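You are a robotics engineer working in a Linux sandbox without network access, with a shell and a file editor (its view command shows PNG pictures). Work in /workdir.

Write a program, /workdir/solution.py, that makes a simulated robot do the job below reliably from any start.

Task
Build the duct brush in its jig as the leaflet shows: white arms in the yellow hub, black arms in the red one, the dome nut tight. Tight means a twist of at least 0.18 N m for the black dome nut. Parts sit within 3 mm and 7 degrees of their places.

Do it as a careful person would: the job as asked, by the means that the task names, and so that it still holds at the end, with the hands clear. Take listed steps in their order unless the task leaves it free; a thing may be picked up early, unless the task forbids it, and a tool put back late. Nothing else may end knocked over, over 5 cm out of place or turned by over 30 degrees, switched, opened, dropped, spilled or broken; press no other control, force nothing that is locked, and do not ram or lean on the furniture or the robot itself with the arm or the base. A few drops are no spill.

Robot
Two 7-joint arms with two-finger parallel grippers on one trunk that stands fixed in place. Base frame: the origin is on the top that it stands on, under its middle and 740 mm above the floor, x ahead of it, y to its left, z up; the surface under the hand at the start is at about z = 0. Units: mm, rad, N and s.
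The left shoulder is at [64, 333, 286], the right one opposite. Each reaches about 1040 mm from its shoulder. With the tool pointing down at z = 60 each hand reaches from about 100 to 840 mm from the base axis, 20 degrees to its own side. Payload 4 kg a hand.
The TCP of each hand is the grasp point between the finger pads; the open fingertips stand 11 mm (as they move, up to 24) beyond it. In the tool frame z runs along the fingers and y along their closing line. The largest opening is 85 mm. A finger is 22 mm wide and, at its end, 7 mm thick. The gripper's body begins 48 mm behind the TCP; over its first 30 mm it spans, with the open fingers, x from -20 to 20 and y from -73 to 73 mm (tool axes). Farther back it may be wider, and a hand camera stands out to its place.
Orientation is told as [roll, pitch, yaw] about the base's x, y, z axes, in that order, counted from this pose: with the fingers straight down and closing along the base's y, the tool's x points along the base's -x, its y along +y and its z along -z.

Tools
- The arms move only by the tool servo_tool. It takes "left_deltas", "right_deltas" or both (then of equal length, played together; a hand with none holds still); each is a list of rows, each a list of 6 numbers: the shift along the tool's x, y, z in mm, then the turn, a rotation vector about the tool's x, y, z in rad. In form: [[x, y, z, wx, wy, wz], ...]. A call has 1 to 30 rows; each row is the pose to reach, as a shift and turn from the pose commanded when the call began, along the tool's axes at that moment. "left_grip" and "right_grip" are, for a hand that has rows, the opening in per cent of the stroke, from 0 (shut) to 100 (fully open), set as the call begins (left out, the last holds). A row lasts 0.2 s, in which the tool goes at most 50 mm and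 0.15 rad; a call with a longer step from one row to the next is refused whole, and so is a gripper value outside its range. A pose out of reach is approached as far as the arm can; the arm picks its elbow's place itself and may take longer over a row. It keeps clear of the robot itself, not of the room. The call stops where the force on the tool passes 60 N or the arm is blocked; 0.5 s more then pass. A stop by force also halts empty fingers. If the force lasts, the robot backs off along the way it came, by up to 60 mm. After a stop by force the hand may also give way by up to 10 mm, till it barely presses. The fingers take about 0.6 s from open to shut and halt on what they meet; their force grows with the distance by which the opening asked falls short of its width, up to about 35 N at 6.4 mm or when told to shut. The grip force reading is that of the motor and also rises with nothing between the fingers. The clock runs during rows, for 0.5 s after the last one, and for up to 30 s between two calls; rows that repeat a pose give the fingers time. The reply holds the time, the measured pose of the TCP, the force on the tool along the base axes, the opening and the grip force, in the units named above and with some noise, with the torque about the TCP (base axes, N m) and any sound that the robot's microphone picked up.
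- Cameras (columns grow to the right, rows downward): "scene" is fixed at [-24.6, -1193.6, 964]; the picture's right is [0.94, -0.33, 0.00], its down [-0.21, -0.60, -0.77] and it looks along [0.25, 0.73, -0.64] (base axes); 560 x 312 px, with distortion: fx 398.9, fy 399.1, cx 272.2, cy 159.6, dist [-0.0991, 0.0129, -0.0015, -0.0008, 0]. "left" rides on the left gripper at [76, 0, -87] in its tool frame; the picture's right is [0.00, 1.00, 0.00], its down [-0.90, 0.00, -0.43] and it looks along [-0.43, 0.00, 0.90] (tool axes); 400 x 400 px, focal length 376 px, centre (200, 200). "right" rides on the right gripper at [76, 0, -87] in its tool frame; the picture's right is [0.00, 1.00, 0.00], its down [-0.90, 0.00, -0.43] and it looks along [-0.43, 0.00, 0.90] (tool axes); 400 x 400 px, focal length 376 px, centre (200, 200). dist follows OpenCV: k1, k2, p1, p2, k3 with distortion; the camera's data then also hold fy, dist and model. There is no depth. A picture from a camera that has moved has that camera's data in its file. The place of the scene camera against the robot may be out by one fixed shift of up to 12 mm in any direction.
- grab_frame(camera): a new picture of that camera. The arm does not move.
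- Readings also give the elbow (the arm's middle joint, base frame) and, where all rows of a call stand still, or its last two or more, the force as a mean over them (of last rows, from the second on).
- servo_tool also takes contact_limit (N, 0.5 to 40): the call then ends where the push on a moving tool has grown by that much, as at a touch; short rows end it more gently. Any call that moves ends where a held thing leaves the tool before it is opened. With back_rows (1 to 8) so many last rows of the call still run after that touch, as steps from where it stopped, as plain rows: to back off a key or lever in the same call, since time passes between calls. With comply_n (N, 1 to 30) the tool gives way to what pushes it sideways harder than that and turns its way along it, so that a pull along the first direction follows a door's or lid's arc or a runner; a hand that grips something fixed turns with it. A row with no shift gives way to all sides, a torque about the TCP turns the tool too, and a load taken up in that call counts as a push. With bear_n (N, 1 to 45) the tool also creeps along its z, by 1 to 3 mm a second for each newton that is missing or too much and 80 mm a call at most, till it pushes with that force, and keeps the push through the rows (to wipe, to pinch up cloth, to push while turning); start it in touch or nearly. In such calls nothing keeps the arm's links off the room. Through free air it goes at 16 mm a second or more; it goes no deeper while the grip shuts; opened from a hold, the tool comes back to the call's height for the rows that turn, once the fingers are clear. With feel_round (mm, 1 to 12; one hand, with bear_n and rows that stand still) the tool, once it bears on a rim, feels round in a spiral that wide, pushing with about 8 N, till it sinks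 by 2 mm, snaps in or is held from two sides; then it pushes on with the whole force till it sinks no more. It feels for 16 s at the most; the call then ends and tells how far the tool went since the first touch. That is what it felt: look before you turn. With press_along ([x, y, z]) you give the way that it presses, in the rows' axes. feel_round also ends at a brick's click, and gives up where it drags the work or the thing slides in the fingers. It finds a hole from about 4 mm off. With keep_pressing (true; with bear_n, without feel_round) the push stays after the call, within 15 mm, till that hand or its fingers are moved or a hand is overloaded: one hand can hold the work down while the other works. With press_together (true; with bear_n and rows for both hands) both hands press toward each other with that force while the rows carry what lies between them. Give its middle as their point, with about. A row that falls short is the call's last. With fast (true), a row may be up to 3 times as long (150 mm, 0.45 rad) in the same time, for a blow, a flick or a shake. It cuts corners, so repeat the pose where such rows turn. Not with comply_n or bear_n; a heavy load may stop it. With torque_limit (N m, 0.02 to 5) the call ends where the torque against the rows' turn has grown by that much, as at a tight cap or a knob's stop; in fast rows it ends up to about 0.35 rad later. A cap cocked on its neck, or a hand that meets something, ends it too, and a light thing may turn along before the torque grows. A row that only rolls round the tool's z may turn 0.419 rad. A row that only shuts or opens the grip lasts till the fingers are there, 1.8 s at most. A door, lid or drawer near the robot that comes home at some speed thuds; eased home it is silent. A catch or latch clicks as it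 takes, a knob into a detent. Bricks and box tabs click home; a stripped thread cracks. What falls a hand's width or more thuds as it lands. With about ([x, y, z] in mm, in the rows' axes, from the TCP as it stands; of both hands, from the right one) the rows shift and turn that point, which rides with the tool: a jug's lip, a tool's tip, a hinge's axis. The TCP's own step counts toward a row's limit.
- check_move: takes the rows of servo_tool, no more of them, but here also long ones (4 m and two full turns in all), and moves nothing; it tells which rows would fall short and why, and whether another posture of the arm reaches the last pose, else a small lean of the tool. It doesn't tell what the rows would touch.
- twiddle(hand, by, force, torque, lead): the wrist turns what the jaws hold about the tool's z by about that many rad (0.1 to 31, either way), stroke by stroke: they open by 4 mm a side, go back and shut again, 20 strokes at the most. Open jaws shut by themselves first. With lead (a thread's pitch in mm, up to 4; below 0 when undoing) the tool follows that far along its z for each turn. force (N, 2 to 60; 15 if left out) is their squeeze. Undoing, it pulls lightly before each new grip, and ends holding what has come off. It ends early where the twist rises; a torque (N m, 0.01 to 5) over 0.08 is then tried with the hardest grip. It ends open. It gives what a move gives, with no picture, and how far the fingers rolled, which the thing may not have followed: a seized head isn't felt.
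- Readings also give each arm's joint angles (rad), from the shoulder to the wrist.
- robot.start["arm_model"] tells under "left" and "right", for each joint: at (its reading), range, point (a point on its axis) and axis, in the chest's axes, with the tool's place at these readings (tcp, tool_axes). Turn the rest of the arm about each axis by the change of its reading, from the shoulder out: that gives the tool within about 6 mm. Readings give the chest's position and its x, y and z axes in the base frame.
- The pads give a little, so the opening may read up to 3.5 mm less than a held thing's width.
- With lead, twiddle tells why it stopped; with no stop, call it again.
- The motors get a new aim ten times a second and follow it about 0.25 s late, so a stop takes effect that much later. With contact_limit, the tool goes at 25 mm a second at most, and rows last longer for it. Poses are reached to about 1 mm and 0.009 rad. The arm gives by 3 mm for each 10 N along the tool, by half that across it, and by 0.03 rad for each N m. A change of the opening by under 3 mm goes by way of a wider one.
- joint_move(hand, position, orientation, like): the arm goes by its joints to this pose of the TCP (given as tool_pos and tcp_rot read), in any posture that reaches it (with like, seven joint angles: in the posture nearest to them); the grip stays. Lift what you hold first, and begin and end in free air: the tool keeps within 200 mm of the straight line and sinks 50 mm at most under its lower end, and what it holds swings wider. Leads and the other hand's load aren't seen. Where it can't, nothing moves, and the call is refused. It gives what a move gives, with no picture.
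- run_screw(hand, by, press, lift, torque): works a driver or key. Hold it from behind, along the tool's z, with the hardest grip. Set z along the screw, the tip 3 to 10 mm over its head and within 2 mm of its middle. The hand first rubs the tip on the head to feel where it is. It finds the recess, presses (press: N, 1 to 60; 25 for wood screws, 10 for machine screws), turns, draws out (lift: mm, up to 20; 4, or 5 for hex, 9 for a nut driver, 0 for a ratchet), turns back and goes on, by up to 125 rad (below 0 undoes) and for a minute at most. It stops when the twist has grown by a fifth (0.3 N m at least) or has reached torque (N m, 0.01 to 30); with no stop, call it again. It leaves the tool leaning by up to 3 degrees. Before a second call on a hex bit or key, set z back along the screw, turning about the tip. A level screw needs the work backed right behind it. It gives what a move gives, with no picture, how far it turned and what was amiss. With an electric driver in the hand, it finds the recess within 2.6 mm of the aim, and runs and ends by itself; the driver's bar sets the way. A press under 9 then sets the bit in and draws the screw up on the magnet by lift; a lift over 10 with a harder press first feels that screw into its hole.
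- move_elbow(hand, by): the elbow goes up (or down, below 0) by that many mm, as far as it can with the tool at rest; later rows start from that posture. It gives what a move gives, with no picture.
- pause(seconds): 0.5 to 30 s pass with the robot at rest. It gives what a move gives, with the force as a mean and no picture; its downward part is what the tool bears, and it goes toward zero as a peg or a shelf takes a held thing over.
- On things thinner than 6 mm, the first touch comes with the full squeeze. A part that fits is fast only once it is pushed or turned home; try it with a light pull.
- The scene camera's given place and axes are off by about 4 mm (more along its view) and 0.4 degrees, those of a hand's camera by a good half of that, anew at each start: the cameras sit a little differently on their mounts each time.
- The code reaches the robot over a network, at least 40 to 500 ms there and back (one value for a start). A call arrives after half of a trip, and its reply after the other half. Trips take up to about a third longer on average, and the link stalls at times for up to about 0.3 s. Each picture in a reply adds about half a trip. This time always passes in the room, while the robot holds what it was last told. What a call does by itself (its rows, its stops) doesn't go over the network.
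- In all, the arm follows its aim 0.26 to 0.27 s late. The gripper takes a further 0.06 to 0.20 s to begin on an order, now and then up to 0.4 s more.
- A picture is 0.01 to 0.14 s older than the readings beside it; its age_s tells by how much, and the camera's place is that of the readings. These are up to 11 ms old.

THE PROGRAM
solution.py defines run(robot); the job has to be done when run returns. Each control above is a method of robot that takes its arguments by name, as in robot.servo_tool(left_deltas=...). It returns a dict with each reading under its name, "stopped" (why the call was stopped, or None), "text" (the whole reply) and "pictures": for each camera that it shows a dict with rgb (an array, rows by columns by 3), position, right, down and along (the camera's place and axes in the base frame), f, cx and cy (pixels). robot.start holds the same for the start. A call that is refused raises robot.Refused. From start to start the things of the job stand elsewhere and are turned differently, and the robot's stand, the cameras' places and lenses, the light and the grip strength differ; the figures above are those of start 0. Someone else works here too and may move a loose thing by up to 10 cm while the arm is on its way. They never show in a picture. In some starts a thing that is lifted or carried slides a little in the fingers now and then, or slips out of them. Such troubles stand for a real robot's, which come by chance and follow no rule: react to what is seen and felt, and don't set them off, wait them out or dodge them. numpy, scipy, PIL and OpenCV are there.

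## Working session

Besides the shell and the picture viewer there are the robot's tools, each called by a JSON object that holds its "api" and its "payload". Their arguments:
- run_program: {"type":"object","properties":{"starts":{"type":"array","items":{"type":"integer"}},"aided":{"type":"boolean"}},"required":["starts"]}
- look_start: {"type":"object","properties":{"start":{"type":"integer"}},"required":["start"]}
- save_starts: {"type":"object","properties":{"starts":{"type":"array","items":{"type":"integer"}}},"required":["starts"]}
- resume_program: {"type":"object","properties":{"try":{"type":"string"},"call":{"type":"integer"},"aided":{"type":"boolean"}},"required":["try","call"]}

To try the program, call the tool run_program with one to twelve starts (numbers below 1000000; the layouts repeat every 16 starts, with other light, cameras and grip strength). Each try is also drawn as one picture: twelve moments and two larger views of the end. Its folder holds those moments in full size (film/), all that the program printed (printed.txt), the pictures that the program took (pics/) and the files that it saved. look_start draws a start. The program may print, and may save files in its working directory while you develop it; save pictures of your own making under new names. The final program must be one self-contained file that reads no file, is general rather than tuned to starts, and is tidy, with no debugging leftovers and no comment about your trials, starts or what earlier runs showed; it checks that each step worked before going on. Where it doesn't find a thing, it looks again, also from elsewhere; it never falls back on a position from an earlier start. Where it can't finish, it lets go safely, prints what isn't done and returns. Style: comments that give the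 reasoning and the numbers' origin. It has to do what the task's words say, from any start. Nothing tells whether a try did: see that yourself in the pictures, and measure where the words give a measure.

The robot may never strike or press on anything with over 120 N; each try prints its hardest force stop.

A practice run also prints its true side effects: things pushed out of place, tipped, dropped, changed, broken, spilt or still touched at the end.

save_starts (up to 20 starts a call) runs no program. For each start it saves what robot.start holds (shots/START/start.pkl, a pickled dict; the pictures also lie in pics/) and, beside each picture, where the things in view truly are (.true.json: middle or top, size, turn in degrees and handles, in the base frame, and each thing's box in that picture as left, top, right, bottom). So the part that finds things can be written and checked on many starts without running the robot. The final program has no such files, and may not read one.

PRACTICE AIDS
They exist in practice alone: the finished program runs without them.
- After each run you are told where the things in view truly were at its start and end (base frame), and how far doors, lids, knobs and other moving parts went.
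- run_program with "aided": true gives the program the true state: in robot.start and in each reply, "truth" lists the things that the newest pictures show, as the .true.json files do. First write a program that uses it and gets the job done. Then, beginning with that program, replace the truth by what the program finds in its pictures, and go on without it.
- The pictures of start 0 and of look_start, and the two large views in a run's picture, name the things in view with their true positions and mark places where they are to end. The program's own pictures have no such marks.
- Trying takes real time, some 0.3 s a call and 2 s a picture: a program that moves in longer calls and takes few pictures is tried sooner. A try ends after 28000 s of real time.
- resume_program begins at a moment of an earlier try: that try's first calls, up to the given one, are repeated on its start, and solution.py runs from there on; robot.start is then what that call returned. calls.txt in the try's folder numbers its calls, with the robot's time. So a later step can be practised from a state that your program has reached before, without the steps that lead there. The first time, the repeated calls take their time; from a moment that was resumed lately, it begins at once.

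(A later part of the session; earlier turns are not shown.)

{"api": "run_program", "payload": {"starts": [110,111,112,113,114,115,116,119,120,122], "aided": false}}

```text
start 110: the program ran to its end; ended at 1461 s after 560 calls; force stops 0; side effects: none; picture: runs/029_start110/film.png
truly, at the start (base frame, mm): round jig middle [376.0, 171.0, 21.0], turned 112.0 degrees; hexagon arbor middle [410.0, 433.0, 67.0], turned 1.0 degrees; yellow hub middle [295.0, 599.0, 14.0], turned -134.0 degrees; white brush arm middle [221.0, 364.0, 18.0], turned -12.0 degrees; white brush arm middle [498.0, 406.0, 24.0], turned 81.0 degrees; white brush arm middle [389.0, 352.0, 24.0], turned -97.0 degrees; white brush arm middle [168.0, 495.0, 15.0], turned 104.0 degrees; white brush arm middle [550.0, 402.0, 15.0], turned 89.0 degrees; red hub middle [303.0, -273.0, 22.0], turned 85.0 degrees; black brush arm middle [164.0, -89.0, 15.0], turned -144.0 degrees; black brush arm middle [222.0, 69.0, 15.0], turned 136.0 degrees; black brush arm middle [239.0, -171.0, 20.0], turned -14.0 degrees; black brush arm middle [472.0, -326.0, 15.0], turned -111.0 degrees; black brush arm middle [432.0, -85.0, 24.0], turned -90.0 degrees; black brush arm middle [434.0, 1.0, 15.0], turned -173.0 degrees; grey cover disc middle [426.0, -213.0, 18.0], turned -90.0 degrees
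truly, at the end (base frame, mm): round jig middle [376.0, 171.0, 21.0], turned 112.0 degrees; yellow hub middle [376.0, 171.0, 61.0], turned 113.0 degrees; white brush arm middle [421.0, 232.0, 66.0], turned 53.0 degrees; white brush arm middle [346.0, 240.0, 66.0], turned 113.0 degrees; white brush arm middle [301.0, 179.0, 66.0], turned 174.0 degrees; white brush arm middle [451.0, 162.0, 66.0], turned -7.0 degrees; white brush arm middle [406.0, 101.0, 66.0], turned -67.0 degrees; white brush arm middle [331.0, 110.0, 66.0], turned -127.0 degrees; red hub middle [376.0, 171.0, 90.0], turned 113.0 degrees; black brush arm middle [437.0, 126.0, 94.0], turned -37.0 degrees; black brush arm middle [446.0, 201.0, 94.0], turned 23.0 degrees; black brush arm middle [307.0, 141.0, 94.0], turned -156.0 degrees; black brush arm middle [368.0, 95.0, 94.0], turned -97.0 degrees; black brush arm middle [315.0, 216.0, 94.0], turned 143.0 degrees; black brush arm middle [385.0, 246.0, 94.0], turned 83.0 degrees; grey cover disc middle [376.0, 171.0, 112.0], turned -35.0 degrees
The brush is built and its nut is tight.

start 111: the program ran to its end; ended at 1542 s after 638 calls; force stops 0; side effects: none; picture: runs/029_start111/film.png
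truly, at the start (base frame, mm): round jig middle [409.0, -122.0, 21.0], turned 109.0 degrees; hexagon arbor middle [371.0, 291.0, 58.0], turned 68.0 degrees; yellow hub middle [193.0, 133.0, 20.0], turned -176.0 degrees; white brush arm middle [184.0, 44.0, 17.0], turned 174.0 degrees; white brush arm middle [478.0, 312.0, 15.0], turned 95.0 degrees; white brush arm middle [254.0, -189.0, 15.0], turned 50.0 degrees; white brush arm middle [515.0, 125.0, 17.0], turned 117.0 degrees; white brush arm middle [432.0, 90.0, 24.0], turned 117.0 degrees; white brush arm middle [225.0, -75.0, 15.0], turned 112.0 degrees; red hub middle [284.0, -513.0, 23.0], turned -90.0 degrees; black brush arm middle [280.0, -279.0, 15.0], turned -156.0 degrees; black brush arm middle [269.0, -390.0, 24.0], turned 46.0 degrees; black brush arm middle [148.0, -520.0, 15.0], turned -164.0 degrees; black brush arm middle [386.0, -362.0, 24.0], turned 90.0 degrees; black brush arm middle [432.0, -385.0, 24.0], turned -90.0 degrees; black brush arm middle [445.0, -274.0, 15.0], turned -167.0 degrees
truly, at the end (base frame, mm): round jig middle [380.0, -123.0, 21.0], turned 110.0 degrees; hexagon arbor middle [380.0, -123.0, 77.0], turned 50.0 degrees; yellow hub middle [380.0, -123.0, 61.0], turned 110.0 degrees; white brush arm middle [429.0, -65.0, 66.0], turned 50.0 degrees; white brush arm middle [331.0, -181.0, 66.0], turned -130.0 degrees; white brush arm middle [455.0, -136.0, 66.0], turned -9.0 degrees; white brush arm middle [406.0, -194.0, 66.0], turned -71.0 degrees; white brush arm middle [306.0, -109.0, 66.0], turned 169.0 degrees; white brush arm middle [354.0, -52.0, 66.0], turned 110.0 degrees; red hub middle [380.0, -123.0, 90.0], turned -10.0 degrees; black brush arm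 middle [322.0, -74.0, 94.0], turned 140.0 degrees; black brush arm middle [452.0, -98.0, 94.0], turned 19.0 degrees; black brush arm middle [367.0, -198.0, 94.0], turned -100.0 degrees; black brush arm middle [309.0, -148.0, 94.0], turned -160.0 degrees; black brush arm middle [394.0, -49.0, 94.0], turned 80.0 degrees; black brush arm middle [438.0, -172.0, 94.0], turned -39.0 degrees
The brush is built and its nut is tight.

start 112: the program ran to its end; ended at 1787 s after 791 calls; force stops 0; side effects: none; picture: runs/029_start112/film.png
truly, at the start (base frame, mm): round jig middle [253.0, -107.0, 21.0], turned -106.0 degrees; hexagon arbor middle [388.0, 143.0, 67.0], turned -100.0 degrees; white brush arm middle [278.0, 127.0, 24.0], turned -67.0 degrees; white brush arm middle [416.0, -54.0, 15.0], turned -102.0 degrees; white brush arm middle [242.0, 16.0, 16.0], turned -177.0 degrees; white brush arm middle [526.0, 212.0, 15.0], turned 64.0 degrees; white brush arm middle [467.0, 114.0, 18.0], turned -160.0 degrees; red hub middle [154.0, -474.0, 20.0], turned 46.0 degrees; black brush arm middle [327.0, -232.0, 15.0], turned -18.0 degrees; black brush arm middle [250.0, -335.0, 24.0], turned -90.0 degrees; black brush arm middle [323.0, -342.0, 24.0], turned 94.0 degrees; black brush arm middle [167.0, -342.0, 24.0], turned 114.0 degrees; black brush arm middle [382.0, -335.0, 24.0], turned -90.0 degrees; black brush arm middle [426.0, -335.0, 24.0], turned -90.0 degrees; grey cover disc middle [394.0, -499.0, 18.0], turned -122.0 degrees; black dome nut middle [343.0, 294.0, 26.0], turned -82.0 degrees
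truly, at the end (base frame, mm): round jig middle [253.0, -107.0, 21.0], turned -106.0 degrees; hexagon arbor middle [253.0, -107.0, 77.0], turned -168.0 degrees; yellow hub middle [253.0, -107.0, 61.0], turned -168.0 degrees; white brush arm middle [277.0, -35.0, 66.0], turned 71.0 degrees; white brush arm middle [327.0, -92.0, 66.0], turned 11.0 degrees; white brush arm middle [304.0, -163.0, 66.0], turned -47.0 degrees; white brush arm middle [178.0, -123.0, 66.0], turned -169.0 degrees; white brush arm middle [229.0, -179.0, 66.0], turned -108.0 degrees; white brush arm middle [202.0, -51.0, 66.0], turned 132.0 degrees; red hub middle [253.0, -107.0, 90.0], turned 129.0 degrees; black brush arm middle [267.0, -182.0, 94.0], turned -79.0 degrees; black brush arm middle [182.0, -81.0, 94.0], turned 160.0 degrees; black brush arm middle [311.0, -59.0, 94.0], turned 40.0 degrees; black brush arm middle [240.0, -32.0, 94.0], turned 99.0 degrees; black brush arm middle [194.0, -155.0, 94.0], turned -141.0 degrees; black brush arm middle [324.0, -135.0, 94.0], turned -22.0 degrees
A step did not work: the white arm no longer lies under the hand.
A step did not work: the nut does not get tight.
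A step did not work: the right hand has no clear way up.
A step did not work: the right hand has no clear way up.
A step did not work: the right hand has no clear way up.
A step did not work: the right hand has no clear way up.
A step did not work: the right hand has no clear way up.
A step did not work: the right hand has no clear way up.
A step did not work: the right hand has no clear way up.
A step did not work: the right hand has no clear way up.
A step did not work: the right hand has no clear way up.
A step did not work: the right hand has no clear way up.
A step did not work: the right hand has no clear way up.
Not done, as trying again did not help: dome nut
The right hand stays where it is: the right hand has no clear way up.

start 113: the program ran to its end; ended at 1691 s after 654 calls; force stops 0; side effects: none; picture: runs/029_start113/film.png
truly, at the start (base frame, mm): round jig middle [355.0, 24.0, 21.0], turned -60.0 degrees; hexagon arbor middle [596.0, 284.0, 58.0], turned 51.0 degrees; yellow hub middle [284.0, 393.0, 23.0], turned -90.0 degrees; white brush arm middle [471.0, 291.0, 24.0], turned -11.0 degrees; white brush arm middle [173.0, 341.0, 15.0], turned -130.0 degrees; white brush arm middle [164.0, 210.0, 15.0], turned 92.0 degrees; white brush arm middle [544.0, 394.0, 17.0], turned -11.0 degrees; white brush arm middle [396.0, 370.0, 24.0], turned -12.0 degrees; white brush arm middle [266.0, 166.0, 16.0], turned 177.0 degrees; red hub middle [284.0, -313.0, 23.0], turned -90.0 degrees; black brush arm middle [256.0, -185.0, 24.0], turned -90.0 degrees; black brush arm middle [203.0, -2.0, 15.0], turned -89.0 degrees; black brush arm middle [344.0, -185.0, 24.0], turned -90.0 degrees; black brush arm middle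 [432.0, -185.0, 24.0], turned -90.0 degrees; black brush arm middle [479.0, -219.0, 24.0], turned -101.0 degrees; grey cover disc middle [431.0, -359.0, 18.0], turned 125.0 degrees
truly, at the end (base frame, mm): round jig middle [355.0, 24.0, 21.0], turned -60.0 degrees; yellow hub middle [355.0, 24.0, 61.0], turned -121.0 degrees; white brush arm middle [391.0, -43.0, 66.0], turned -62.0 degrees; white brush arm middle [279.0, 25.0, 66.0], turned 179.0 degrees; white brush arm middle [316.0, -41.0, 66.0], turned -121.0 degrees; white brush arm middle [431.0, 22.0, 66.0], turned -2.0 degrees; red hub middle [355.0, 24.0, 90.0], turned -65.0 degrees; black brush arm middle [417.0, -19.0, 94.0], turned -34.0 degrees; black brush arm middle [292.0, 67.0, 94.0], turned 145.0 degrees; black brush arm middle [349.0, -52.0, 94.0], turned -94.0 degrees; grey cover disc middle [357.0, 24.0, 112.0], turned 180.0 degrees; black dome nut middle [355.0, 24.0, 138.0], turned 46.0 degrees
The brush is built and its nut is tight.

start 114: the program ran to its end; ended at 1747 s after 772 calls; force stops 0; side effects: none; picture: runs/029_start114/film.png
truly, at the start (base frame, mm): round jig middle [261.0, -118.0, 21.0], turned 98.0 degrees; hexagon arbor middle [579.0, 320.0, 58.0], turned -56.0 degrees; yellow hub middle [236.0, 38.0, 14.0], turned 94.0 degrees; white brush arm middle [441.0, -149.0, 15.0], turned 105.0 degrees; white brush arm middle [429.0, 70.0, 15.0], turned 22.0 degrees; white brush arm middle [401.0, 190.0, 24.0], turned 42.0 degrees; white brush arm middle [569.0, 160.0, 15.0], turned -49.0 degrees; red hub middle [238.0, -415.0, 23.0], turned -178.0 degrees; black brush arm middle [256.0, -285.0, 24.0], turned -90.0 degrees; black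 brush arm middle [300.0, -285.0, 24.0], turned -90.0 degrees; black brush arm middle [188.0, -272.0, 15.0], turned -88.0 degrees; black brush arm middle [370.0, -256.0, 24.0], turned -82.0 degrees; black brush arm middle [422.0, -29.0, 15.0], turned 72.0 degrees; black brush arm middle [476.0, -285.0, 24.0], turned -90.0 degrees; grey cover disc middle [435.0, -458.0, 18.0], turned 149.0 degrees; black dome nut middle [162.0, 165.0, 17.0], turned 98.0 degrees
truly, at the end (base frame, mm): round jig middle [261.0, -118.0, 21.0], turned 98.0 degrees; hexagon arbor middle [261.0, -118.0, 77.0], turned -82.0 degrees; yellow hub middle [261.0, -118.0, 61.0], turned 99.0 degrees; white brush arm middle [332.0, -145.0, 66.0], turned -20.0 degrees; white brush arm middle [203.0, -166.0, 66.0], turned -141.0 degrees; white brush arm middle [273.0, -193.0, 66.0], turned -81.0 degrees; white brush arm middle [190.0, -91.0, 66.0], turned 159.0 degrees; white brush arm middle [248.0, -43.0, 66.0], turned 99.0 degrees; white brush arm middle [320.0, -70.0, 66.0], turned 39.0 degrees; red hub middle [261.0, -118.0, 90.0], turned 158.0 degrees; black brush arm middle [186.0, -128.0, 94.0], turned -172.0 degrees; black brush arm middle [290.0, -48.0, 94.0], turned 68.0 degrees; black brush arm middle [214.0, -58.0, 94.0], turned 128.0 degrees; black brush arm middle [307.0, -178.0, 94.0], turned -52.0 degrees; black brush arm middle [232.0, -188.0, 94.0], turned -112.0 degrees; black brush arm middle [336.0, -108.0, 94.0], turned 8.0 degrees
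A step did not work: the right hand was stopped: stopped in row 13 (right hand): the held thing left the tool; the commanded pose is now the measured one.
A step did not work: the black arm has slipped out of the fingers.
The brush is built and its nut is tight.

start 115: the program ran to its end; ended at 1647 s after 581 calls; force stops 0; side effects: none; picture: runs/029_start115/film.png
truly, at the start (base frame, mm): round jig middle [356.0, -160.0, 21.0], turned -90.0 degrees; hexagon arbor middle [460.0, 238.0, 67.0], turned 71.0 degrees; yellow hub middle [220.0, 155.0, 22.0], turned 179.0 degrees; white brush arm middle [204.0, -133.0, 15.0], turned 112.0 degrees; white brush arm middle [299.0, 52.0, 24.0], turned -152.0 degrees; white brush arm middle [309.0, 289.0, 15.0], turned 54.0 degrees; white brush arm middle [492.0, 48.0, 20.0], turned 179.0 degrees; white brush arm middle [519.0, 131.0, 24.0], turned 22.0 degrees; red hub middle [218.0, -614.0, 19.0], turned -24.0 degrees; black brush arm middle [204.0, -378.0, 17.0], turned -4.0 degrees; black brush arm middle [310.0, -415.0, 24.0], turned -13.0 degrees; black brush arm middle [219.0, -482.0, 24.0], turned -170.0 degrees; black brush arm middle [394.0, -279.0, 15.0], turned 12.0 degrees; black brush arm middle [448.0, -448.0, 24.0], turned 105.0 degrees; black brush arm middle [454.0, -109.0, 15.0], turned 80.0 degrees; grey cover disc middle [423.0, -572.0, 18.0], turned 129.0 degrees
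truly, at the end (base frame, mm): round jig middle [356.0, -160.0, 21.0], turned -90.0 degrees; yellow hub middle [356.0, -160.0, 61.0], turned 147.0 degrees; white brush arm middle [360.0, -85.0, 66.0], turned 87.0 degrees; white brush arm middle [424.0, -126.0, 66.0], turned 27.0 degrees; white brush arm middle [293.0, -118.0, 66.0], turned 147.0 degrees; white brush arm middle [352.0, -236.0, 66.0], turned -94.0 degrees; white brush arm middle [288.0, -194.0, 66.0], turned -153.0 degrees; white brush arm middle [420.0, -201.0, 66.0], turned -32.0 degrees; red hub middle [356.0, -160.0, 90.0], turned 89.0 degrees; black brush arm middle [395.0, -95.0, 94.0], turned 60.0 degrees; black brush arm middle [319.0, -94.0, 94.0], turned 119.0 degrees; black brush arm middle [393.0, -226.0, 94.0], turned -61.0 degrees; black brush arm middle [432.0, -161.0, 94.0], turned -1.0 degrees; black brush arm middle [280.0, -159.0, 94.0], turned 179.0 degrees; black brush arm middle [318.0, -225.0, 94.0], turned -121.0 degrees; grey cover disc middle [356.0, -162.0, 112.0], turned 159.0 degrees
The brush is built and its nut is tight.

start 116: the program ran to its end; ended at 1501 s after 609 calls; force stops 0; side effects: none; picture: runs/029_start116/film.png
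truly, at the start (base frame, mm): round jig middle [396.0, -178.0, 21.0], turned -88.0 degrees; yellow hub middle [312.0, 110.0, 23.0], turned -175.0 degrees; white brush arm middle [187.0, 93.0, 17.0], turned -179.0 degrees; white brush arm middle [127.0, 12.0, 15.0], turned -160.0 degrees; white brush arm middle [411.0, 145.0, 24.0], turned 94.0 degrees; white brush arm middle [566.0, 128.0, 16.0], turned -15.0 degrees; white brush arm middle [218.0, -55.0, 15.0], turned -82.0 degrees; red hub middle [303.0, -559.0, 23.0], turned -72.0 degrees; black brush arm middle [235.0, -201.0, 15.0], turned 48.0 degrees; black brush arm middle [300.0, -385.0, 24.0], turned -90.0 degrees; black brush arm middle [344.0, -385.0, 24.0], turned -90.0 degrees; black brush arm middle [187.0, -398.0, 15.0], turned -120.0 degrees; black brush arm middle [334.0, -285.0, 15.0], turned 15.0 degrees; black brush arm middle [442.0, -328.0, 24.0], turned 76.0 degrees; grey cover disc middle [426.0, -513.0, 18.0], turned -90.0 degrees; black dome nut middle [429.0, 240.0, 26.0], turned 101.0 degrees
truly, at the end (base frame, mm): round jig middle [381.0, -178.0, 21.0], turned -87.0 degrees; hexagon arbor middle [381.0, -178.0, 77.0], turned 153.0 degrees; yellow hub middle [381.0, -178.0, 61.0], turned 151.0 degrees; white brush arm middle [384.0, -254.0, 66.0], turned -87.0 degrees; white brush arm middle [315.0, -142.0, 66.0], turned 152.0 degrees; white brush arm middle [379.0, -102.0, 66.0], turned 91.0 degrees; white brush arm middle [448.0, -215.0, 66.0], turned -28.0 degrees; white brush arm middle [317.0, -218.0, 66.0], turned -149.0 degrees; white brush arm middle [446.0, -139.0, 66.0], turned 32.0 degrees; red hub middle [381.0, -178.0, 90.0], turned -24.0 degrees; black brush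 arm middle [413.0, -109.0, 94.0], turned 65.0 degrees; black brush arm middle [350.0, -247.0, 94.0], turned -115.0 degrees; black brush arm middle [306.0, -184.0, 94.0], turned -176.0 degrees; black brush arm middle [337.0, -117.0, 94.0], turned 126.0 degrees; black brush arm middle [426.0, -239.0, 94.0], turned -53.0 degrees; black brush arm middle [457.0, -171.0, 94.0], turned 5.0 degrees
The brush is built and its nut is tight.

start 119: the program ran to its end; ended at 1626 s after 616 calls; force stops 0; side effects: none; picture: runs/029_start119/film.png
truly, at the start (base frame, mm): round jig middle [407.0, 24.0, 21.0], turned 140.0 degrees; hexagon arbor middle [428.0, 155.0, 67.0], turned -133.0 degrees; yellow hub middle [318.0, 419.0, 20.0], turned -27.0 degrees; white brush arm middle [180.0, 347.0, 15.0], turned 129.0 degrees; white brush arm middle [239.0, 115.0, 15.0], turned -159.0 degrees; white brush arm middle [314.0, 260.0, 24.0], turned -133.0 degrees; white brush arm middle [491.0, 433.0, 17.0], turned 80.0 degrees; white brush arm middle [156.0, 203.0, 15.0], turned 160.0 degrees; white brush arm middle [527.0, 246.0, 17.0], turned -176.0 degrees; red hub middle [198.0, -424.0, 20.0], turned -137.0 degrees; black brush arm middle [353.0, -222.0, 24.0], turned -7.0 degrees; black brush arm middle [135.0, -208.0, 15.0], turned 168.0 degrees; black brush arm middle [227.0, -13.0, 15.0], turned -95.0 degrees; black brush arm middle [311.0, -141.0, 16.0], turned -24.0 degrees; black brush arm middle [202.0, -182.0, 16.0], turned -96.0 degrees; black brush arm middle [476.0, -235.0, 24.0], turned -90.0 degrees
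truly, at the end (base frame, mm): round jig middle [380.0, 22.0, 21.0], turned 143.0 degrees; yellow hub middle [380.0, 22.0, 61.0], turned -159.0 degrees; white brush arm middle [367.0, -52.0, 66.0], turned -100.0 degrees; white brush arm middle [438.0, -27.0, 66.0], turned -41.0 degrees; white brush arm middle [451.0, 48.0, 66.0], turned 20.0 degrees; white brush arm middle [309.0, -5.0, 66.0], turned -158.0 degrees; white brush arm middle [322.0, 71.0, 66.0], turned 141.0 degrees; white brush arm middle [392.0, 97.0, 66.0], turned 81.0 degrees; red hub middle [380.0, 22.0, 90.0], turned -158.0 degrees; black brush arm middle [455.0, 12.0, 94.0], turned -8.0 degrees; black brush arm middle [409.0, -48.0, 94.0], turned -68.0 degrees; black brush arm middle [427.0, 82.0, 94.0], turned 52.0 degrees; black brush arm middle [351.0, 93.0, 94.0], turned 112.0 degrees; black brush arm middle [305.0, 33.0, 94.0], turned 172.0 degrees; black brush arm middle [334.0, -38.0, 94.0], turned -128.0 degrees; grey cover disc middle [379.0, 20.0, 112.0], turned 12.0 degrees
A step did not work: the white arm does not sit in the fingers as it should.
The brush is built and its nut is tight.

start 120: the program ran to its end; ended at 1565 s after 614 calls; force stops 0; side effects: none; picture: runs/029_start120/film.png
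truly, at the start (base frame, mm): round jig middle [424.0, -109.0, 21.0], turned 168.0 degrees; hexagon arbor middle [216.0, 176.0, 58.0], turned -153.0 degrees; yellow hub middle [318.0, 320.0, 23.0], turned 113.0 degrees; white brush arm middle [158.0, 265.0, 15.0], turned 140.0 degrees; white brush arm middle [456.0, 397.0, 15.0], turned 141.0 degrees; white brush arm middle [208.0, 58.0, 15.0], turned 127.0 degrees; white brush arm middle [555.0, 304.0, 15.0], turned 14.0 degrees; white brush arm middle [353.0, 211.0, 24.0], turned 2.0 degrees; white brush arm middle [351.0, 137.0, 24.0], turned -56.0 degrees; red hub middle [314.0, -405.0, 23.0], turned 89.0 degrees; black brush arm middle [321.0, -259.0, 24.0], turned 169.0 degrees; black brush arm middle [286.0, -199.0, 15.0], turned -6.0 degrees; black brush arm middle [239.0, -97.0, 15.0], turned 124.0 degrees; black brush arm middle [204.0, -403.0, 15.0], turned -91.0 degrees; black brush arm middle [287.0, -512.0, 15.0], turned -153.0 degrees; black brush arm middle [476.0, -285.0, 24.0], turned -90.0 degrees
truly, at the end (base frame, mm): round jig middle [381.0, -110.0, 21.0], turned 168.0 degrees; yellow hub middle [381.0, -110.0, 61.0], turned 47.0 degrees; white brush arm middle [433.0, -54.0, 66.0], turned 47.0 degrees; white brush arm middle [330.0, -165.0, 66.0], turned -133.0 degrees; white brush arm middle [455.0, -126.0, 66.0], turned -13.0 degrees; white brush arm middle [307.0, -94.0, 66.0], turned 168.0 degrees; white brush arm middle [357.0, -38.0, 66.0], turned 109.0 degrees; white brush arm middle [403.0, -182.0, 66.0], turned -74.0 degrees; red hub middle [381.0, -110.0, 90.0], turned 166.0 degrees; black brush arm middle [454.0, -89.0, 94.0], turned 16.0 degrees; black brush arm middle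 [436.0, -162.0, 94.0], turned -44.0 degrees; black brush arm middle [363.0, -183.0, 94.0], turned -104.0 degrees; black brush arm middle [327.0, -58.0, 94.0], turned 136.0 degrees; black brush arm middle [399.0, -36.0, 94.0], turned 77.0 degrees; black brush arm middle [308.0, -131.0, 94.0], turned -164.0 degrees; grey cover disc middle [380.0, -110.0, 112.0], turned -43.0 degrees
The brush is built and its nut is tight.

start 122: the program ran to its end; ended at 1493 s after 586 calls; force stops 0; side effects: none; picture: runs/029_start122/film.png
truly, at the start (base frame, mm): round jig middle [397.0, 39.0, 21.0], turned -85.0 degrees; hexagon arbor middle [387.0, 378.0, 67.0], turned -161.0 degrees; yellow hub middle [216.0, 419.0, 22.0], turned 109.0 degrees; white brush arm middle [210.0, -10.0, 15.0], turned -107.0 degrees; white brush arm middle [256.0, 131.0, 15.0], turned -37.0 degrees; white brush arm middle [419.0, 176.0, 15.0], turned -13.0 degrees; white brush arm middle [185.0, 234.0, 15.0], turned 61.0 degrees; white brush arm middle [489.0, 259.0, 20.0], turned -164.0 degrees; white brush arm middle [358.0, 492.0, 15.0], turned 180.0 degrees; red hub middle [262.0, -358.0, 23.0], turned -108.0 degrees; black brush arm middle [256.0, -216.0, 24.0], turned 80.0 degrees; black brush arm middle [160.0, -140.0, 15.0], turned 179.0 degrees; black brush arm middle [344.0, -185.0, 24.0], turned -90.0 degrees; black brush arm middle [388.0, -185.0, 24.0], turned -90.0 degrees; black brush arm middle [432.0, -185.0, 24.0], turned -90.0 degrees; black brush arm middle [476.0, -185.0, 24.0], turned -90.0 degrees
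truly, at the end (base frame, mm): round jig middle [379.0, 41.0, 21.0], turned -84.0 degrees; yellow hub middle [379.0, 41.0, 61.0], turned 94.0 degrees; white brush arm middle [374.0, 116.0, 66.0], turned 93.0 degrees; white brush arm middle [442.0, 83.0, 66.0], turned 33.0 degrees; white brush arm middle [447.0, 7.0, 66.0], turned -26.0 degrees; white brush arm middle [316.0, -1.0, 66.0], turned -146.0 degrees; white brush arm middle [311.0, 74.0, 66.0], turned 154.0 degrees; white brush arm middle [384.0, -35.0, 66.0], turned -87.0 degrees; red hub middle [379.0, 41.0, 90.0], turned -146.0 degrees; black brush arm middle [303.0, 36.0, 94.0], turned -176.0 degrees; black brush arm middle [420.0, -22.0, 94.0], turned -57.0 degrees; black brush arm middle [337.0, 104.0, 94.0], turned 124.0 degrees; black brush arm middle [413.0, 108.0, 94.0], turned 64.0 degrees; black brush arm middle [454.0, 45.0, 94.0], turned 4.0 degrees; black brush arm middle [345.0, -27.0, 94.0], turned -117.0 degrees; grey cover disc middle [379.0, 39.0, 112.0], turned -20.0 degrees
The brush is built and its nut is tight.
```

```bash
cd /workdir; cmp solution.py v/final_B.py && echo same; ls runs | tail -15; cat runs/029_start112/printed.txt | tail -30; tail -60 runs/029_start112/calls.txt
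```

```text
same
026_start106
026_start107
026_start108
026_start109
028_start103
029_start110
029_start111
029_start112
029_start113
029_start114
029_start115
029_start116
029_start119
029_start120
029_start122
A step did not work: the white arm no longer lies under the hand.
A step did not work: the nut does not get tight.
A step did not work: the right hand has no clear way up.
A step did not work: the right hand has no clear way up.
A step did not work: the right hand has no clear way up.
A step did not work: the right hand has no clear way up.
A step did not work: the right hand has no clear way up.
A step did not work: the right hand has no clear way up.
A step did not work: the right hand has no clear way up.
A step did not work: the right hand has no clear way up.
A step did not work: the right hand has no clear way up.
A step did not work: the right hand has no clear way up.
A step did not work: the right hand has no clear way up.
Not done, as trying again did not help: dome nut
The right hand stays where it is: the right hand has no clear way up.
732 1508.0 s servo_tool
733 1509.5 s servo_tool
734 1570.5 s twiddle
735 1602.6 s twiddle
736 1635.7 s twiddle
737 1668.3 s twiddle
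738 1700.8 s twiddle
739 1732.6 s twiddle
740 1764.1 s twiddle
741 1765.3 s servo_tool
742 1766.2 s servo_tool
743 1767.0 s servo_tool
744 1767.3 s check_move
745 1767.5 s check_move
746 1767.8 s check_move
747 1768.7 s servo_tool
748 1768.9 s check_move
749 1769.1 s check_move
750 1769.5 s check_move
751 1770.4 s servo_tool
752 1770.6 s check_move
753 1770.8 s check_move
754 1771.1 s check_move
755 1771.9 s servo_tool
756 1772.2 s check_move
757 1772.4 s check_move
758 1772.8 s check_move
759 1773.6 s servo_tool
760 1773.8 s check_move
761 1774.0 s check_move
762 1774.3 s check_move
763 1775.2 s servo_tool
764 1775.5 s check_move
765 1775.7 s check_move
766 1775.9 s check_move
767 1776.8 s servo_tool
768 1777.0 s check_move
769 1777.2 s check_move
770 1777.5 s check_move
771 1778.4 s servo_tool
772 1778.6 s check_move
773 1778.8 s check_move
774 1779.1 s check_move
775 1780.0 s servo_tool
776 1780.2 s check_move
777 1780.5 s check_move
778 1780.8 s check_move
779 1781.7 s servo_tool
780 1781.9 s check_move
781 1782.1 s check_move
782 1782.4 s check_move
783 1783.3 s servo_tool
784 1783.5 s check_move
785 1783.7 s check_move
786 1784.0 s check_move
787 1784.8 s servo_tool
788 1785.2 s check_move
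789 1785.4 s check_move
790 1785.7 s check_move
791 1786.6 s servo_tool
```

```bash
cd /workdir; cat src/p7.py; grep -n "def park" -A45 src/p5.py
```

```text
# ---------------------------------------------------------------- building

# For each part on the axis: what it rests on, and how far its foot lies above that one's foot.
RESTS = dict(arbor=('jig', 20), yellow=('arbor', 27), red=('yellow', 28), disc=('red', 28), nut=('arbor', 100))
HUB_OF = dict(white='yellow', black='red')
# How far above its place each part first meets the work: the socket's rim, the arbor's tip or the pocket's rim.
ENTRY = dict(arbor=22, yellow=88, red=60, disc=32, nut=15, white=12, black=12)
THREAD = 7.2        # the nut meets the thread this far above its place
HOVER = 150.        # a part's foot at this height clears the arbor's tip by 15 mm
TRIES, SETBACKS = 12, 40


class Builder(Handler):
    def __init__(self, robot):
        super().__init__(robot)
        self.listed = 0                 # so many loose parts should be known; with fewer, one has been lost sight of
        self.work_in_doubt = False
        self.setbacks = 0

    def find(self, kind):
        return next(part for part in self.built if part.kind == kind)

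    def places(self, kind):
        """Where the next part of a kind may go, as (the part it rests on, its pose in that one's frame)."""
        if kind not in ARMS:
            below, rise = RESTS[kind]
            return [(self.find(below), shift(z=rise) @ turn(z=k * PI / 3)) for k in range(6)]
        hub = self.find(HUB_OF[kind])
        empty = [pocket for pocket in POCKETS[hub.kind]
                 if all(gap(hub.pose @ pocket, arm.pose)[0] > 15 for arm in self.built if arm.kind == kind)]
        # The pockets that point at loose parts are filled last, when most of those are gone.
        return [(hub, max(empty, key=lambda pocket: min(norm(apply(hub.pose @ pocket, [80, 0, 0])[:2] - part.middle[:2])
                                                        for part in self.loose)))]

    def best_place(self, hand, hold, places):
        """Of these places the one that the hand reaches with most to spare, holding a part like this; or None."""
        room, shape, options = self.room(self.built), gripper(12, 40), []
        for place in places:
            T = place[0].pose @ place[1] @ inv(hold)
            poses = T, shift(z=110) @ T
            if all(room.admits(hand, pose, shape, EASY) for pose in poses):
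                slack = min(hand.slack(pose) for pose in poses)
                options.append((min(slack, 0.7) - 0.03 * abs(hand.joints(T)[6]), slack, place))
        return max((option for option in options if option[1] > 0.15), key=lambda option: option[0], default=[None])[-1]

    def make_room(self, arm, place):
        """Sets aside the loose parts that would be hard to get at once an arm is in this place."""
        new = Part(arm.kind, place[0].pose @ place[1])
        for part in [part for part in self.loose if part is not arm]:
            distance = new.distance(part)
            if distance < 22 or distance < 80 and not self.picks(part, self.room([part], new.solids()), True):
                self.locate(part, self.looker)
                self.set_aside(part)

    def clear_corners(self):
        """Sets aside what lies so close to the basket that the hand has to lean over the jig to get it."""
        for part in self.loose[:]:
            if part.middle[0] > self.top.middle[0] and norm(part.middle - self.top.middle) < 260 and not self.picks(
                    part, self.room([part]), True):
                self.locate(part, self.looker)
                self.set_aside(part)

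    def free_the_jig(self):
        """Slides the jig, by as little as will do, to where the brush's bristles clear the basket."""
        jig, grid, bare = self.built[0], self.bench.grid, Room(self.bench, [])
        tall = ndimage.distance_transform_edt(bare.height < 40) * grid.cell
        bumps = ndimage.distance_transform_edt(bare.height < 1) * grid.cell
        if grid.at(tall, jig.middle) > BRUSH_RADIUS + 4:
            return
        spots = grid.xy[(tall > BRUSH_RADIUS + 8) & (bumps > min(70, grid.at(bumps, jig.middle) - 2))]
        way = shift(*spots[norm(spots - jig.middle[:2]).argmin()] - jig.middle[:2])
        swept = grid.footprint(np.vstack([jig.solids()[0], apply(way, jig.solids()[0])]), 10)
        for part in [part for part in self.loose if grid.at(swept, part.bulk()).any()]:
            self.locate(part, self.looker)
            self.set_aside(part)
        self.work_in_doubt = True
        for hand, grasp, opening in self.picks(jig, self.room([jig]), True):
            # Its boss is a cone, which slips out of the fingers when lifted; so it is slid, with 5 to 10 N.
            if hand.slack(way @ jig.pose @ grasp.pose) > 0.1 and self.reach_for(jig, hand, grasp, opening):
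                goal = way @ hand.pose
                for _ in range(4):      # the arm gives way, and stays some millimetres behind
                    hand.move(shift(*goal[:2, 3] - hand.pose[:2, 3]) @ hand.aim, step=4, contact_limit=20)
                    if norm(goal[:2, 3] - hand.pose[:2, 3]) < 2:
                        break
                self.let_go(hand)
                jig.pose = shift(*jig.pose[:2, 3]) @ turn(z=heading(jig.pose))
                self.find_work(hand)
                self.work_in_doubt = False
                break
        if grid.at(tall, jig.middle) < BRUSH_RADIUS + 4:
            raise Trouble('the jig stands too near the basket')

    def can_pick(self, part, without=()):
        room = self.room([part, *without])
        return bool(self.picks(part, room, True) or self.picks(part, room, False))

    def rescue(self, part):
        """Gets a stray part to where it lies free, first taking away what is in the way, be it of the work."""
        hemmed_in = False
        for _ in ORDER:
            self.locate(part, self.looker)
            if self.can_pick(part):
                if not part.astray and not hemmed_in:
                    return
                self.set_aside(part)
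                hemmed_in = False
                continue
            part.astray = hemmed_in = True
            near = [other for other in self.loose + self.built[1:] if other is not part and other.distance(part) < 70]
            # The work comes apart only from the top.
            others = [other for other in near if other in self.loose]
            if not self.can_pick(part, others):
                on_arbor = [other for other in self.loose if other is not part and self.on_axis(other)]
                others += on_arbor or [other for other in self.built[1:] if other.kind == self.built[-1].kind]
            other = min(filter(self.can_pick, others), key=part.distance, default=None)
            if other is None or not self.can_pick(part, near):
                break
            if other in self.built:
                self.unbuild(other)
            else:
                self.locate(other, self.looker)
            self.set_aside(other)
            if other.astray:        # until it is measured, much room has to be kept round it
                self.locate(other, self.looker)
        raise Trouble(f'no hand can get at the {NAMES[part.kind]}')

    def unbuild(self, part):
        self.built.remove(part)
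        self.loose.append(part)
        self.listed += 1
        part.astray = True

    def fetch(self, part, places):
        """Gets a part into a hand that can build it in, by way of a better spot if it lies awkwardly."""
        for _ in range(3):
            self.locate(part, self.looker)
            if part.astray:
                raise Trouble(f'the {NAMES[part.kind]} does not lie free')
            hand = self.take(part, lambda hand, grasp: grasp.plain and self.best_place(hand, inv(grasp.pose), places))
            if hand:
                return hand
            self.set_aside(part)
        raise Trouble(f'no hand can take the {NAMES[part.kind]} to its place')

    def line_up(self, hand, place):
        """Brings the held part over its place, measuring part and work in one picture. Returns the tool's final pose."""
        below, there = place
        raised = below.pose @ there
        raised = shift(z=(80 if hand.part.kind == 'arbor' else HOVER) - raised[2, 3]) @ raised @ inv(hand.hold)
        # The work shows above the held part when its axis lies 16 degrees above the picture's middle.
        eye, ray = apply(raised, CAMERA), (raised @ turn(y=np.radians(16)))[:3, :3] @ GAZE
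        miss = self.top.middle - (eye + ray * (self.top.middle[2] - eye[2]) / ray[2])
        self.travel(hand, shift(*miss) @ raised)
        self.still_held(hand)
        view = self.snap(hand)
        self.check_hold(hand, view)
        if not self.follow([view], Part(hand.part.kind, view.tool @ hand.hold).solids()):
            self.work_in_doubt = True
            raise Trouble('the work is not where it was')
        T = below.pose @ there @ inv(hand.hold)
        over, entry = shift(z=hand.aim[2, 3] - T[2, 3]) @ T, shift(z=ENTRY[hand.part.kind] + 9) @ T
        hand.go(over, over, entry, step=20)
        return T

    @staticmethod
    def press(hand, rows, **options):
        """Plays the rows while pressing straight down with 8 N."""
        hand.servo(rows, bear_n=8, press_along=(-hand.aim[2, :3]).tolist(), **options)

    def twist(self, hand):
        """Turns a hexagon to and fro, ever wider, under a light push, until it sinks into its mate."""
        level, angle = hand.pose[2, 3], 0.
        for end in np.radians([7, -7, 18, -18, 32, -32]):
            while abs(end - angle) > 1e-3:
                step = np.clip(end - angle, -0.13, 0.13)
                axis = shift(*(hand.pose @ hand.hold)[:3, 3])
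                self.press(hand, [axis @ turn(z=step * s) @ inv(axis) @ hand.aim for s in (0.25, 0.5, 0.75, 1)])
                angle += step
                if hand.pose[2, 3] < level - 3:
                    return

    def seat(self, hand, T):
        """Lowers the held part until it rests at the pose T, feeling its way where it sticks."""
        kind = hand.part.kind
        for attempt in range(6):
            touched = hand.move(shift(z=T[2, 3] - 5 - hand.aim[2, 3]) @ hand.aim, step=4, contact_limit=6)
            self.still_held(hand)
            short = hand.pose[2, 3] - T[2, 3]
            if not touched and short < -3:
                raise Trouble(f'the {NAMES[kind]} met nothing at its place')
            # Once it is halfway in, only its seat can stop it.
            if short < min(ENTRY[kind] / 2, 3.5 if kind == 'nut' else 9):
                return
            # A hub past the arbor's tip can only stick on the hexagon's corners.
            if kind in HUBS and short < ENTRY[kind] - 10 or kind == 'arbor' and short > 15 and attempt % 2:
                self.twist(hand)
            else:
                self.press(hand, [hand.aim] * 3, feel_round=4 + attempt)
            hand.move(shift(z=1.5) @ hand.aim)
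        raise Trouble(f'the {NAMES[kind]} sticks {short:.0f} mm above its place')

    def tighten(self, hand):
        """Runs the nut down, which takes about three calls, until the wrist feels the torque. Returns whether it did."""
        # A nut that sits askew in the fingers would be levered off the thread; so it is gripped anew, from straight above.
        if lean(hand.pose @ DOWN) > 0.05 or abs(inv(hand.hold)[:2, 3]).max() > 3:
            grasp, foot = grasps('nut')[0], (hand.pose @ hand.hold)[:3, 3]
            hand.grip(grasp.width + 10)
            hand.move(shift(*foot) @ turn(z=heading(hand.pose @ DOWN)) @ grasp.pose, step=3, contact_limit=5)
            hand.hold = inv(grasp.pose)
        level = hand.pose[2, 3]
        for _ in range(7):
            if 'torque asked for' in self.twiddle(hand, 1):
                return True
            if hand.pose[2, 3] > level + 1.5 or not self.holds(hand):
                break
        return False

    def inspect(self, hand, part, place, views=()):
        """Checks that a part sits in its place, in the views given or in new ones, and counts it as built. Returns the views."""
        kind, (below, there) = part.kind, place
        if kind in ARMS:        # the block's top shows its depth in the pocket to 0.7 mm; the bristles tell little
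            targets, lines, play = BLOCK[1::2], arm_outlines(kind, UP)[:1], [2, 2, 6, 0.01, 0.02, 0.03]
        else:
            there = shift(*there[:3, 3]) @ turn(z=heading(inv(below.pose) @ part.pose))
            targets, lines, play = [[0, 0, 30]], outlines(part), [3, 3, 6, 0.05, 0.05, 0.1]
        for sight in [None] * bool(views) + [(220, (0.15, UPRIGHT_SLANT)), (180, (0.3, 0.6))]:
            part.pose = below.pose @ there
            if sight:
                views = self.look(hand, apply(part.pose, targets), hand.aim, *sight)
            if kind not in (*HUBS, 'disc'):
                self.follow(views, part.solids())
            goal = below.pose @ there
            seen = fit(Part(kind, goal), views, play, (8, 4, 2, 1.5), [] if kind in ('arbor', 'nut') else self.built[1].solids(), lines)
            off, part.pose = seen.pose[:3, 3] - goal[:3, 3], seen.pose
            if seen.support > FOUND and abs(off[2]) < 2.2 and norm(off[:2]) < 5 and lean(seen.pose) < 0.1:
                # The disc has play on the arbor; the other parts show where the whole work is.
                part.pose, part.astray = shift(*off[:2] * (kind == 'disc')) @ goal, False
                self.loose.remove(part)
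                self.built.append(part)
                self.listed -= 1
                if kind in HUBS:
                    self.follow(views)
                return views
        raise Trouble(f'the {NAMES[kind]} does not sit in its place')

    def review_arms(self):
        """Checks the last six arms once more before a plate covers them."""
        hand = min(self.hands, key=lambda hand: hand.parked)
        views = self.look_at_work(hand)
        if not self.follow(views):
            self.find_work(hand)
        for arm in self.built[-6:]:
            self.unbuild(arm)
            views = self.inspect(hand, arm, (self.top, inv(self.top.pose) @ arm.pose), views)

    @property
    def to_do(self):
        return ORDER[max(0, len(self.built) - 1):]

    def add(self):
        """The leaflet's next step."""
        if not self.to_do:
            return
        if len(self.loose) < self.listed or not any(part.kind == self.to_do[0] for part in self.loose):
            self.survey()
            self.listed = len(self.loose)
        while strays := [part for part in self.loose if part.astray]:
            self.rescue(max(strays, key=lambda part: part.middle[2]))
        kind = self.to_do[0]
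        # Those nearest to the work go first, before the brush grows over them.
        part = min((part for part in self.loose if part.kind == kind), default=None,
                   key=lambda part: norm(part.middle[:2] - self.top.middle[:2]))
        if part is None:
            raise Trouble(f'no {NAMES[kind]} is to be seen')
        places = self.places(kind)
        if kind in ARMS:
            self.make_room(part, places[0])
        elif self.built[-1].kind in ARMS:
            self.review_arms()
        hand = self.fetch(part, places)
        place = self.best_place(hand, hand.hold, places) or places[0]
        T = shift(z=THREAD * (kind == 'nut')) @ self.line_up(hand, place)
        self.seat(hand, T)
        tight = kind != 'nut' or self.tighten(hand)
        self.loose.append(self.let_go(hand, spare=9))
        if gap(hand.aim, T)[1] > 0.2:       # turning may have left the wrist near its stop
            hand.move(shift(z=30) @ T)
        if not tight:
            raise Trouble('the nut does not get tight')
        self.inspect(hand, part, place)
        self.straighten(hand)

    def recover(self):
        """Gets both hands empty and parked, and the work found again."""
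        for hand in self.hands:
            if self.holds(hand):
                self.put_down(hand)
            elif hand.part:
                # It will have come to rest somewhere below the hand.
                part, hand.part = hand.part, None
                part.pose, part.astray = shift(*hand.pose[:2, 3]), True
                self.loose.append(part)
                hand.grip(hand.grasp.width + 9)
        for hand in self.hands:
            self.park(hand)
        if self.work_in_doubt:
            self.work_in_doubt = False
            self.find_work(min(self.hands, key=lambda hand: hand.parked))

    def persist(self, step):
        """Tries a step up to TRIES times, as long as the whole job has not had too many setbacks."""
        for attempt in range(min(TRIES, SETBACKS - self.setbacks)):
            try:
                if attempt:
                    self.recover()
                # After two failures, other parts may not lie where they were seen either.
                if attempt == 2 and not any(part.astray for part in self.loose):
                    self.listed = np.inf
                return step()
            except (Trouble, ValueError, cv2.error) as trouble:     # the latter two where pictures show nothing to go by
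                self.setbacks += 1
                print(f'A step did not work: {trouble}.')
        raise Trouble('trying again did not help')

    def prepare(self):
        self.persist(self.get_ready)
        self.persist(self.first_survey)
        self.listed = len(self.loose)
        self.persist(self.free_the_jig)
        self.persist(self.clear_corners)

    def build(self):
        self.prepare()
        while self.to_do:
            self.persist(self.add)

    def withdraw(self):
        """Leaves both hands empty and clear of the table."""
        for hand in self.hands:
            if self.holds(hand):
                try:
                    self.put_down(hand)
                except Trouble:     # with no way to a free spot, it is set on whatever lies below
                    hand.move(shift(z=-hand.aim[2, 3]) @ hand.aim, step=5, contact_limit=4)
                    self.loose.append(self.let_go(hand, back=70))
            hand.part = None
        for hand in self.hands:
            try:
                self.park(hand)
            except Trouble as trouble:
                print(f'The {hand.name} hand stays where it is: {trouble}.')


def run(robot):
    builder = Builder(robot)
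    try:
        builder.build()
        print('The brush is built and its nut is tight.')
    except Trouble as trouble:
        print(f'Not done, as {trouble}: ' + ', '.join(NAMES[kind] for kind in builder.to_do))
    builder.withdraw()
68:    def park(self, hand):
69-        """Takes a hand out of the way: by a new route, else back the way it came, else straight up and by the joints."""
70-        if hand.parked:
71-            return
72-        home = hand.chain(PARKED)[2]
73-        with suppress(Trouble):
74-            while not self.steer(hand, home) and hand.trail:
75-                self.drive(hand, hand.trail.pop()[::-1])
76-        if gap(hand.aim, home)[0] > 15 or hand.askew:
77-            hand.move(shift(z=max(0, 340 - hand.aim[2, 3])) @ hand.aim, step=15, contact_limit=10)
78-            if hand.pose[2, 3] < 210:       # a joint move may sink by 50 mm
79-                raise Trouble(f'the {hand.name} hand has no clear way up')
80-            hand.swing(shift(x=30) @ home)
81-        hand.parked, hand.trail = True, []
82-
83-    def gets_to(self, hand, goal, opening=None, then=()):
84-        if not self.other(hand).part:
85-            self.park(self.other(hand))
86-        return self.steer(hand, goal, opening, then)
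87-
88-    def travel(self, hand, goal, opening=None, then=()):
89-        if not self.gets_to(hand, goal, opening, then):
90-            raise Trouble(f'the {hand.name} hand has no clear way')
91-
92-    def straighten(self, hand):
93-        """Sets the elbow back before its wander uses up the room that the other joints have to their stops."""
94-        if hand.askew:
95-            hand.swing(hand.aim)
96-        if hand.askew:
97-            self.park(hand)
98-
99-    def get_ready(self):
100-        """Takes both arms from their first postures to the parked one."""
101-        for hand in self.hands:
102-            hand.move(shift(z=max(0, 340 - hand.aim[2, 3])) @ hand.aim, grip=OPEN)
103-        for hand in self.hands[::-1]:
104-            hand.swing(hand.chain(PARKED)[2])
105-            hand.parked = True
106-
107-
108-# ---------------------------------------------------------------- looking
109-
110-# The leaflet's steps.
111-ORDER = ['arbor', 'yellow', *['white'] * 6, 'red', *['black'] * 6, 'disc', 'nut']
112-ENDS = dict(arbor=[[0, 0, 8], [0, 0, 106]], **{kind: [[0, 0, 20], [80, 0, 20]] for kind in ARMS})
113-
```

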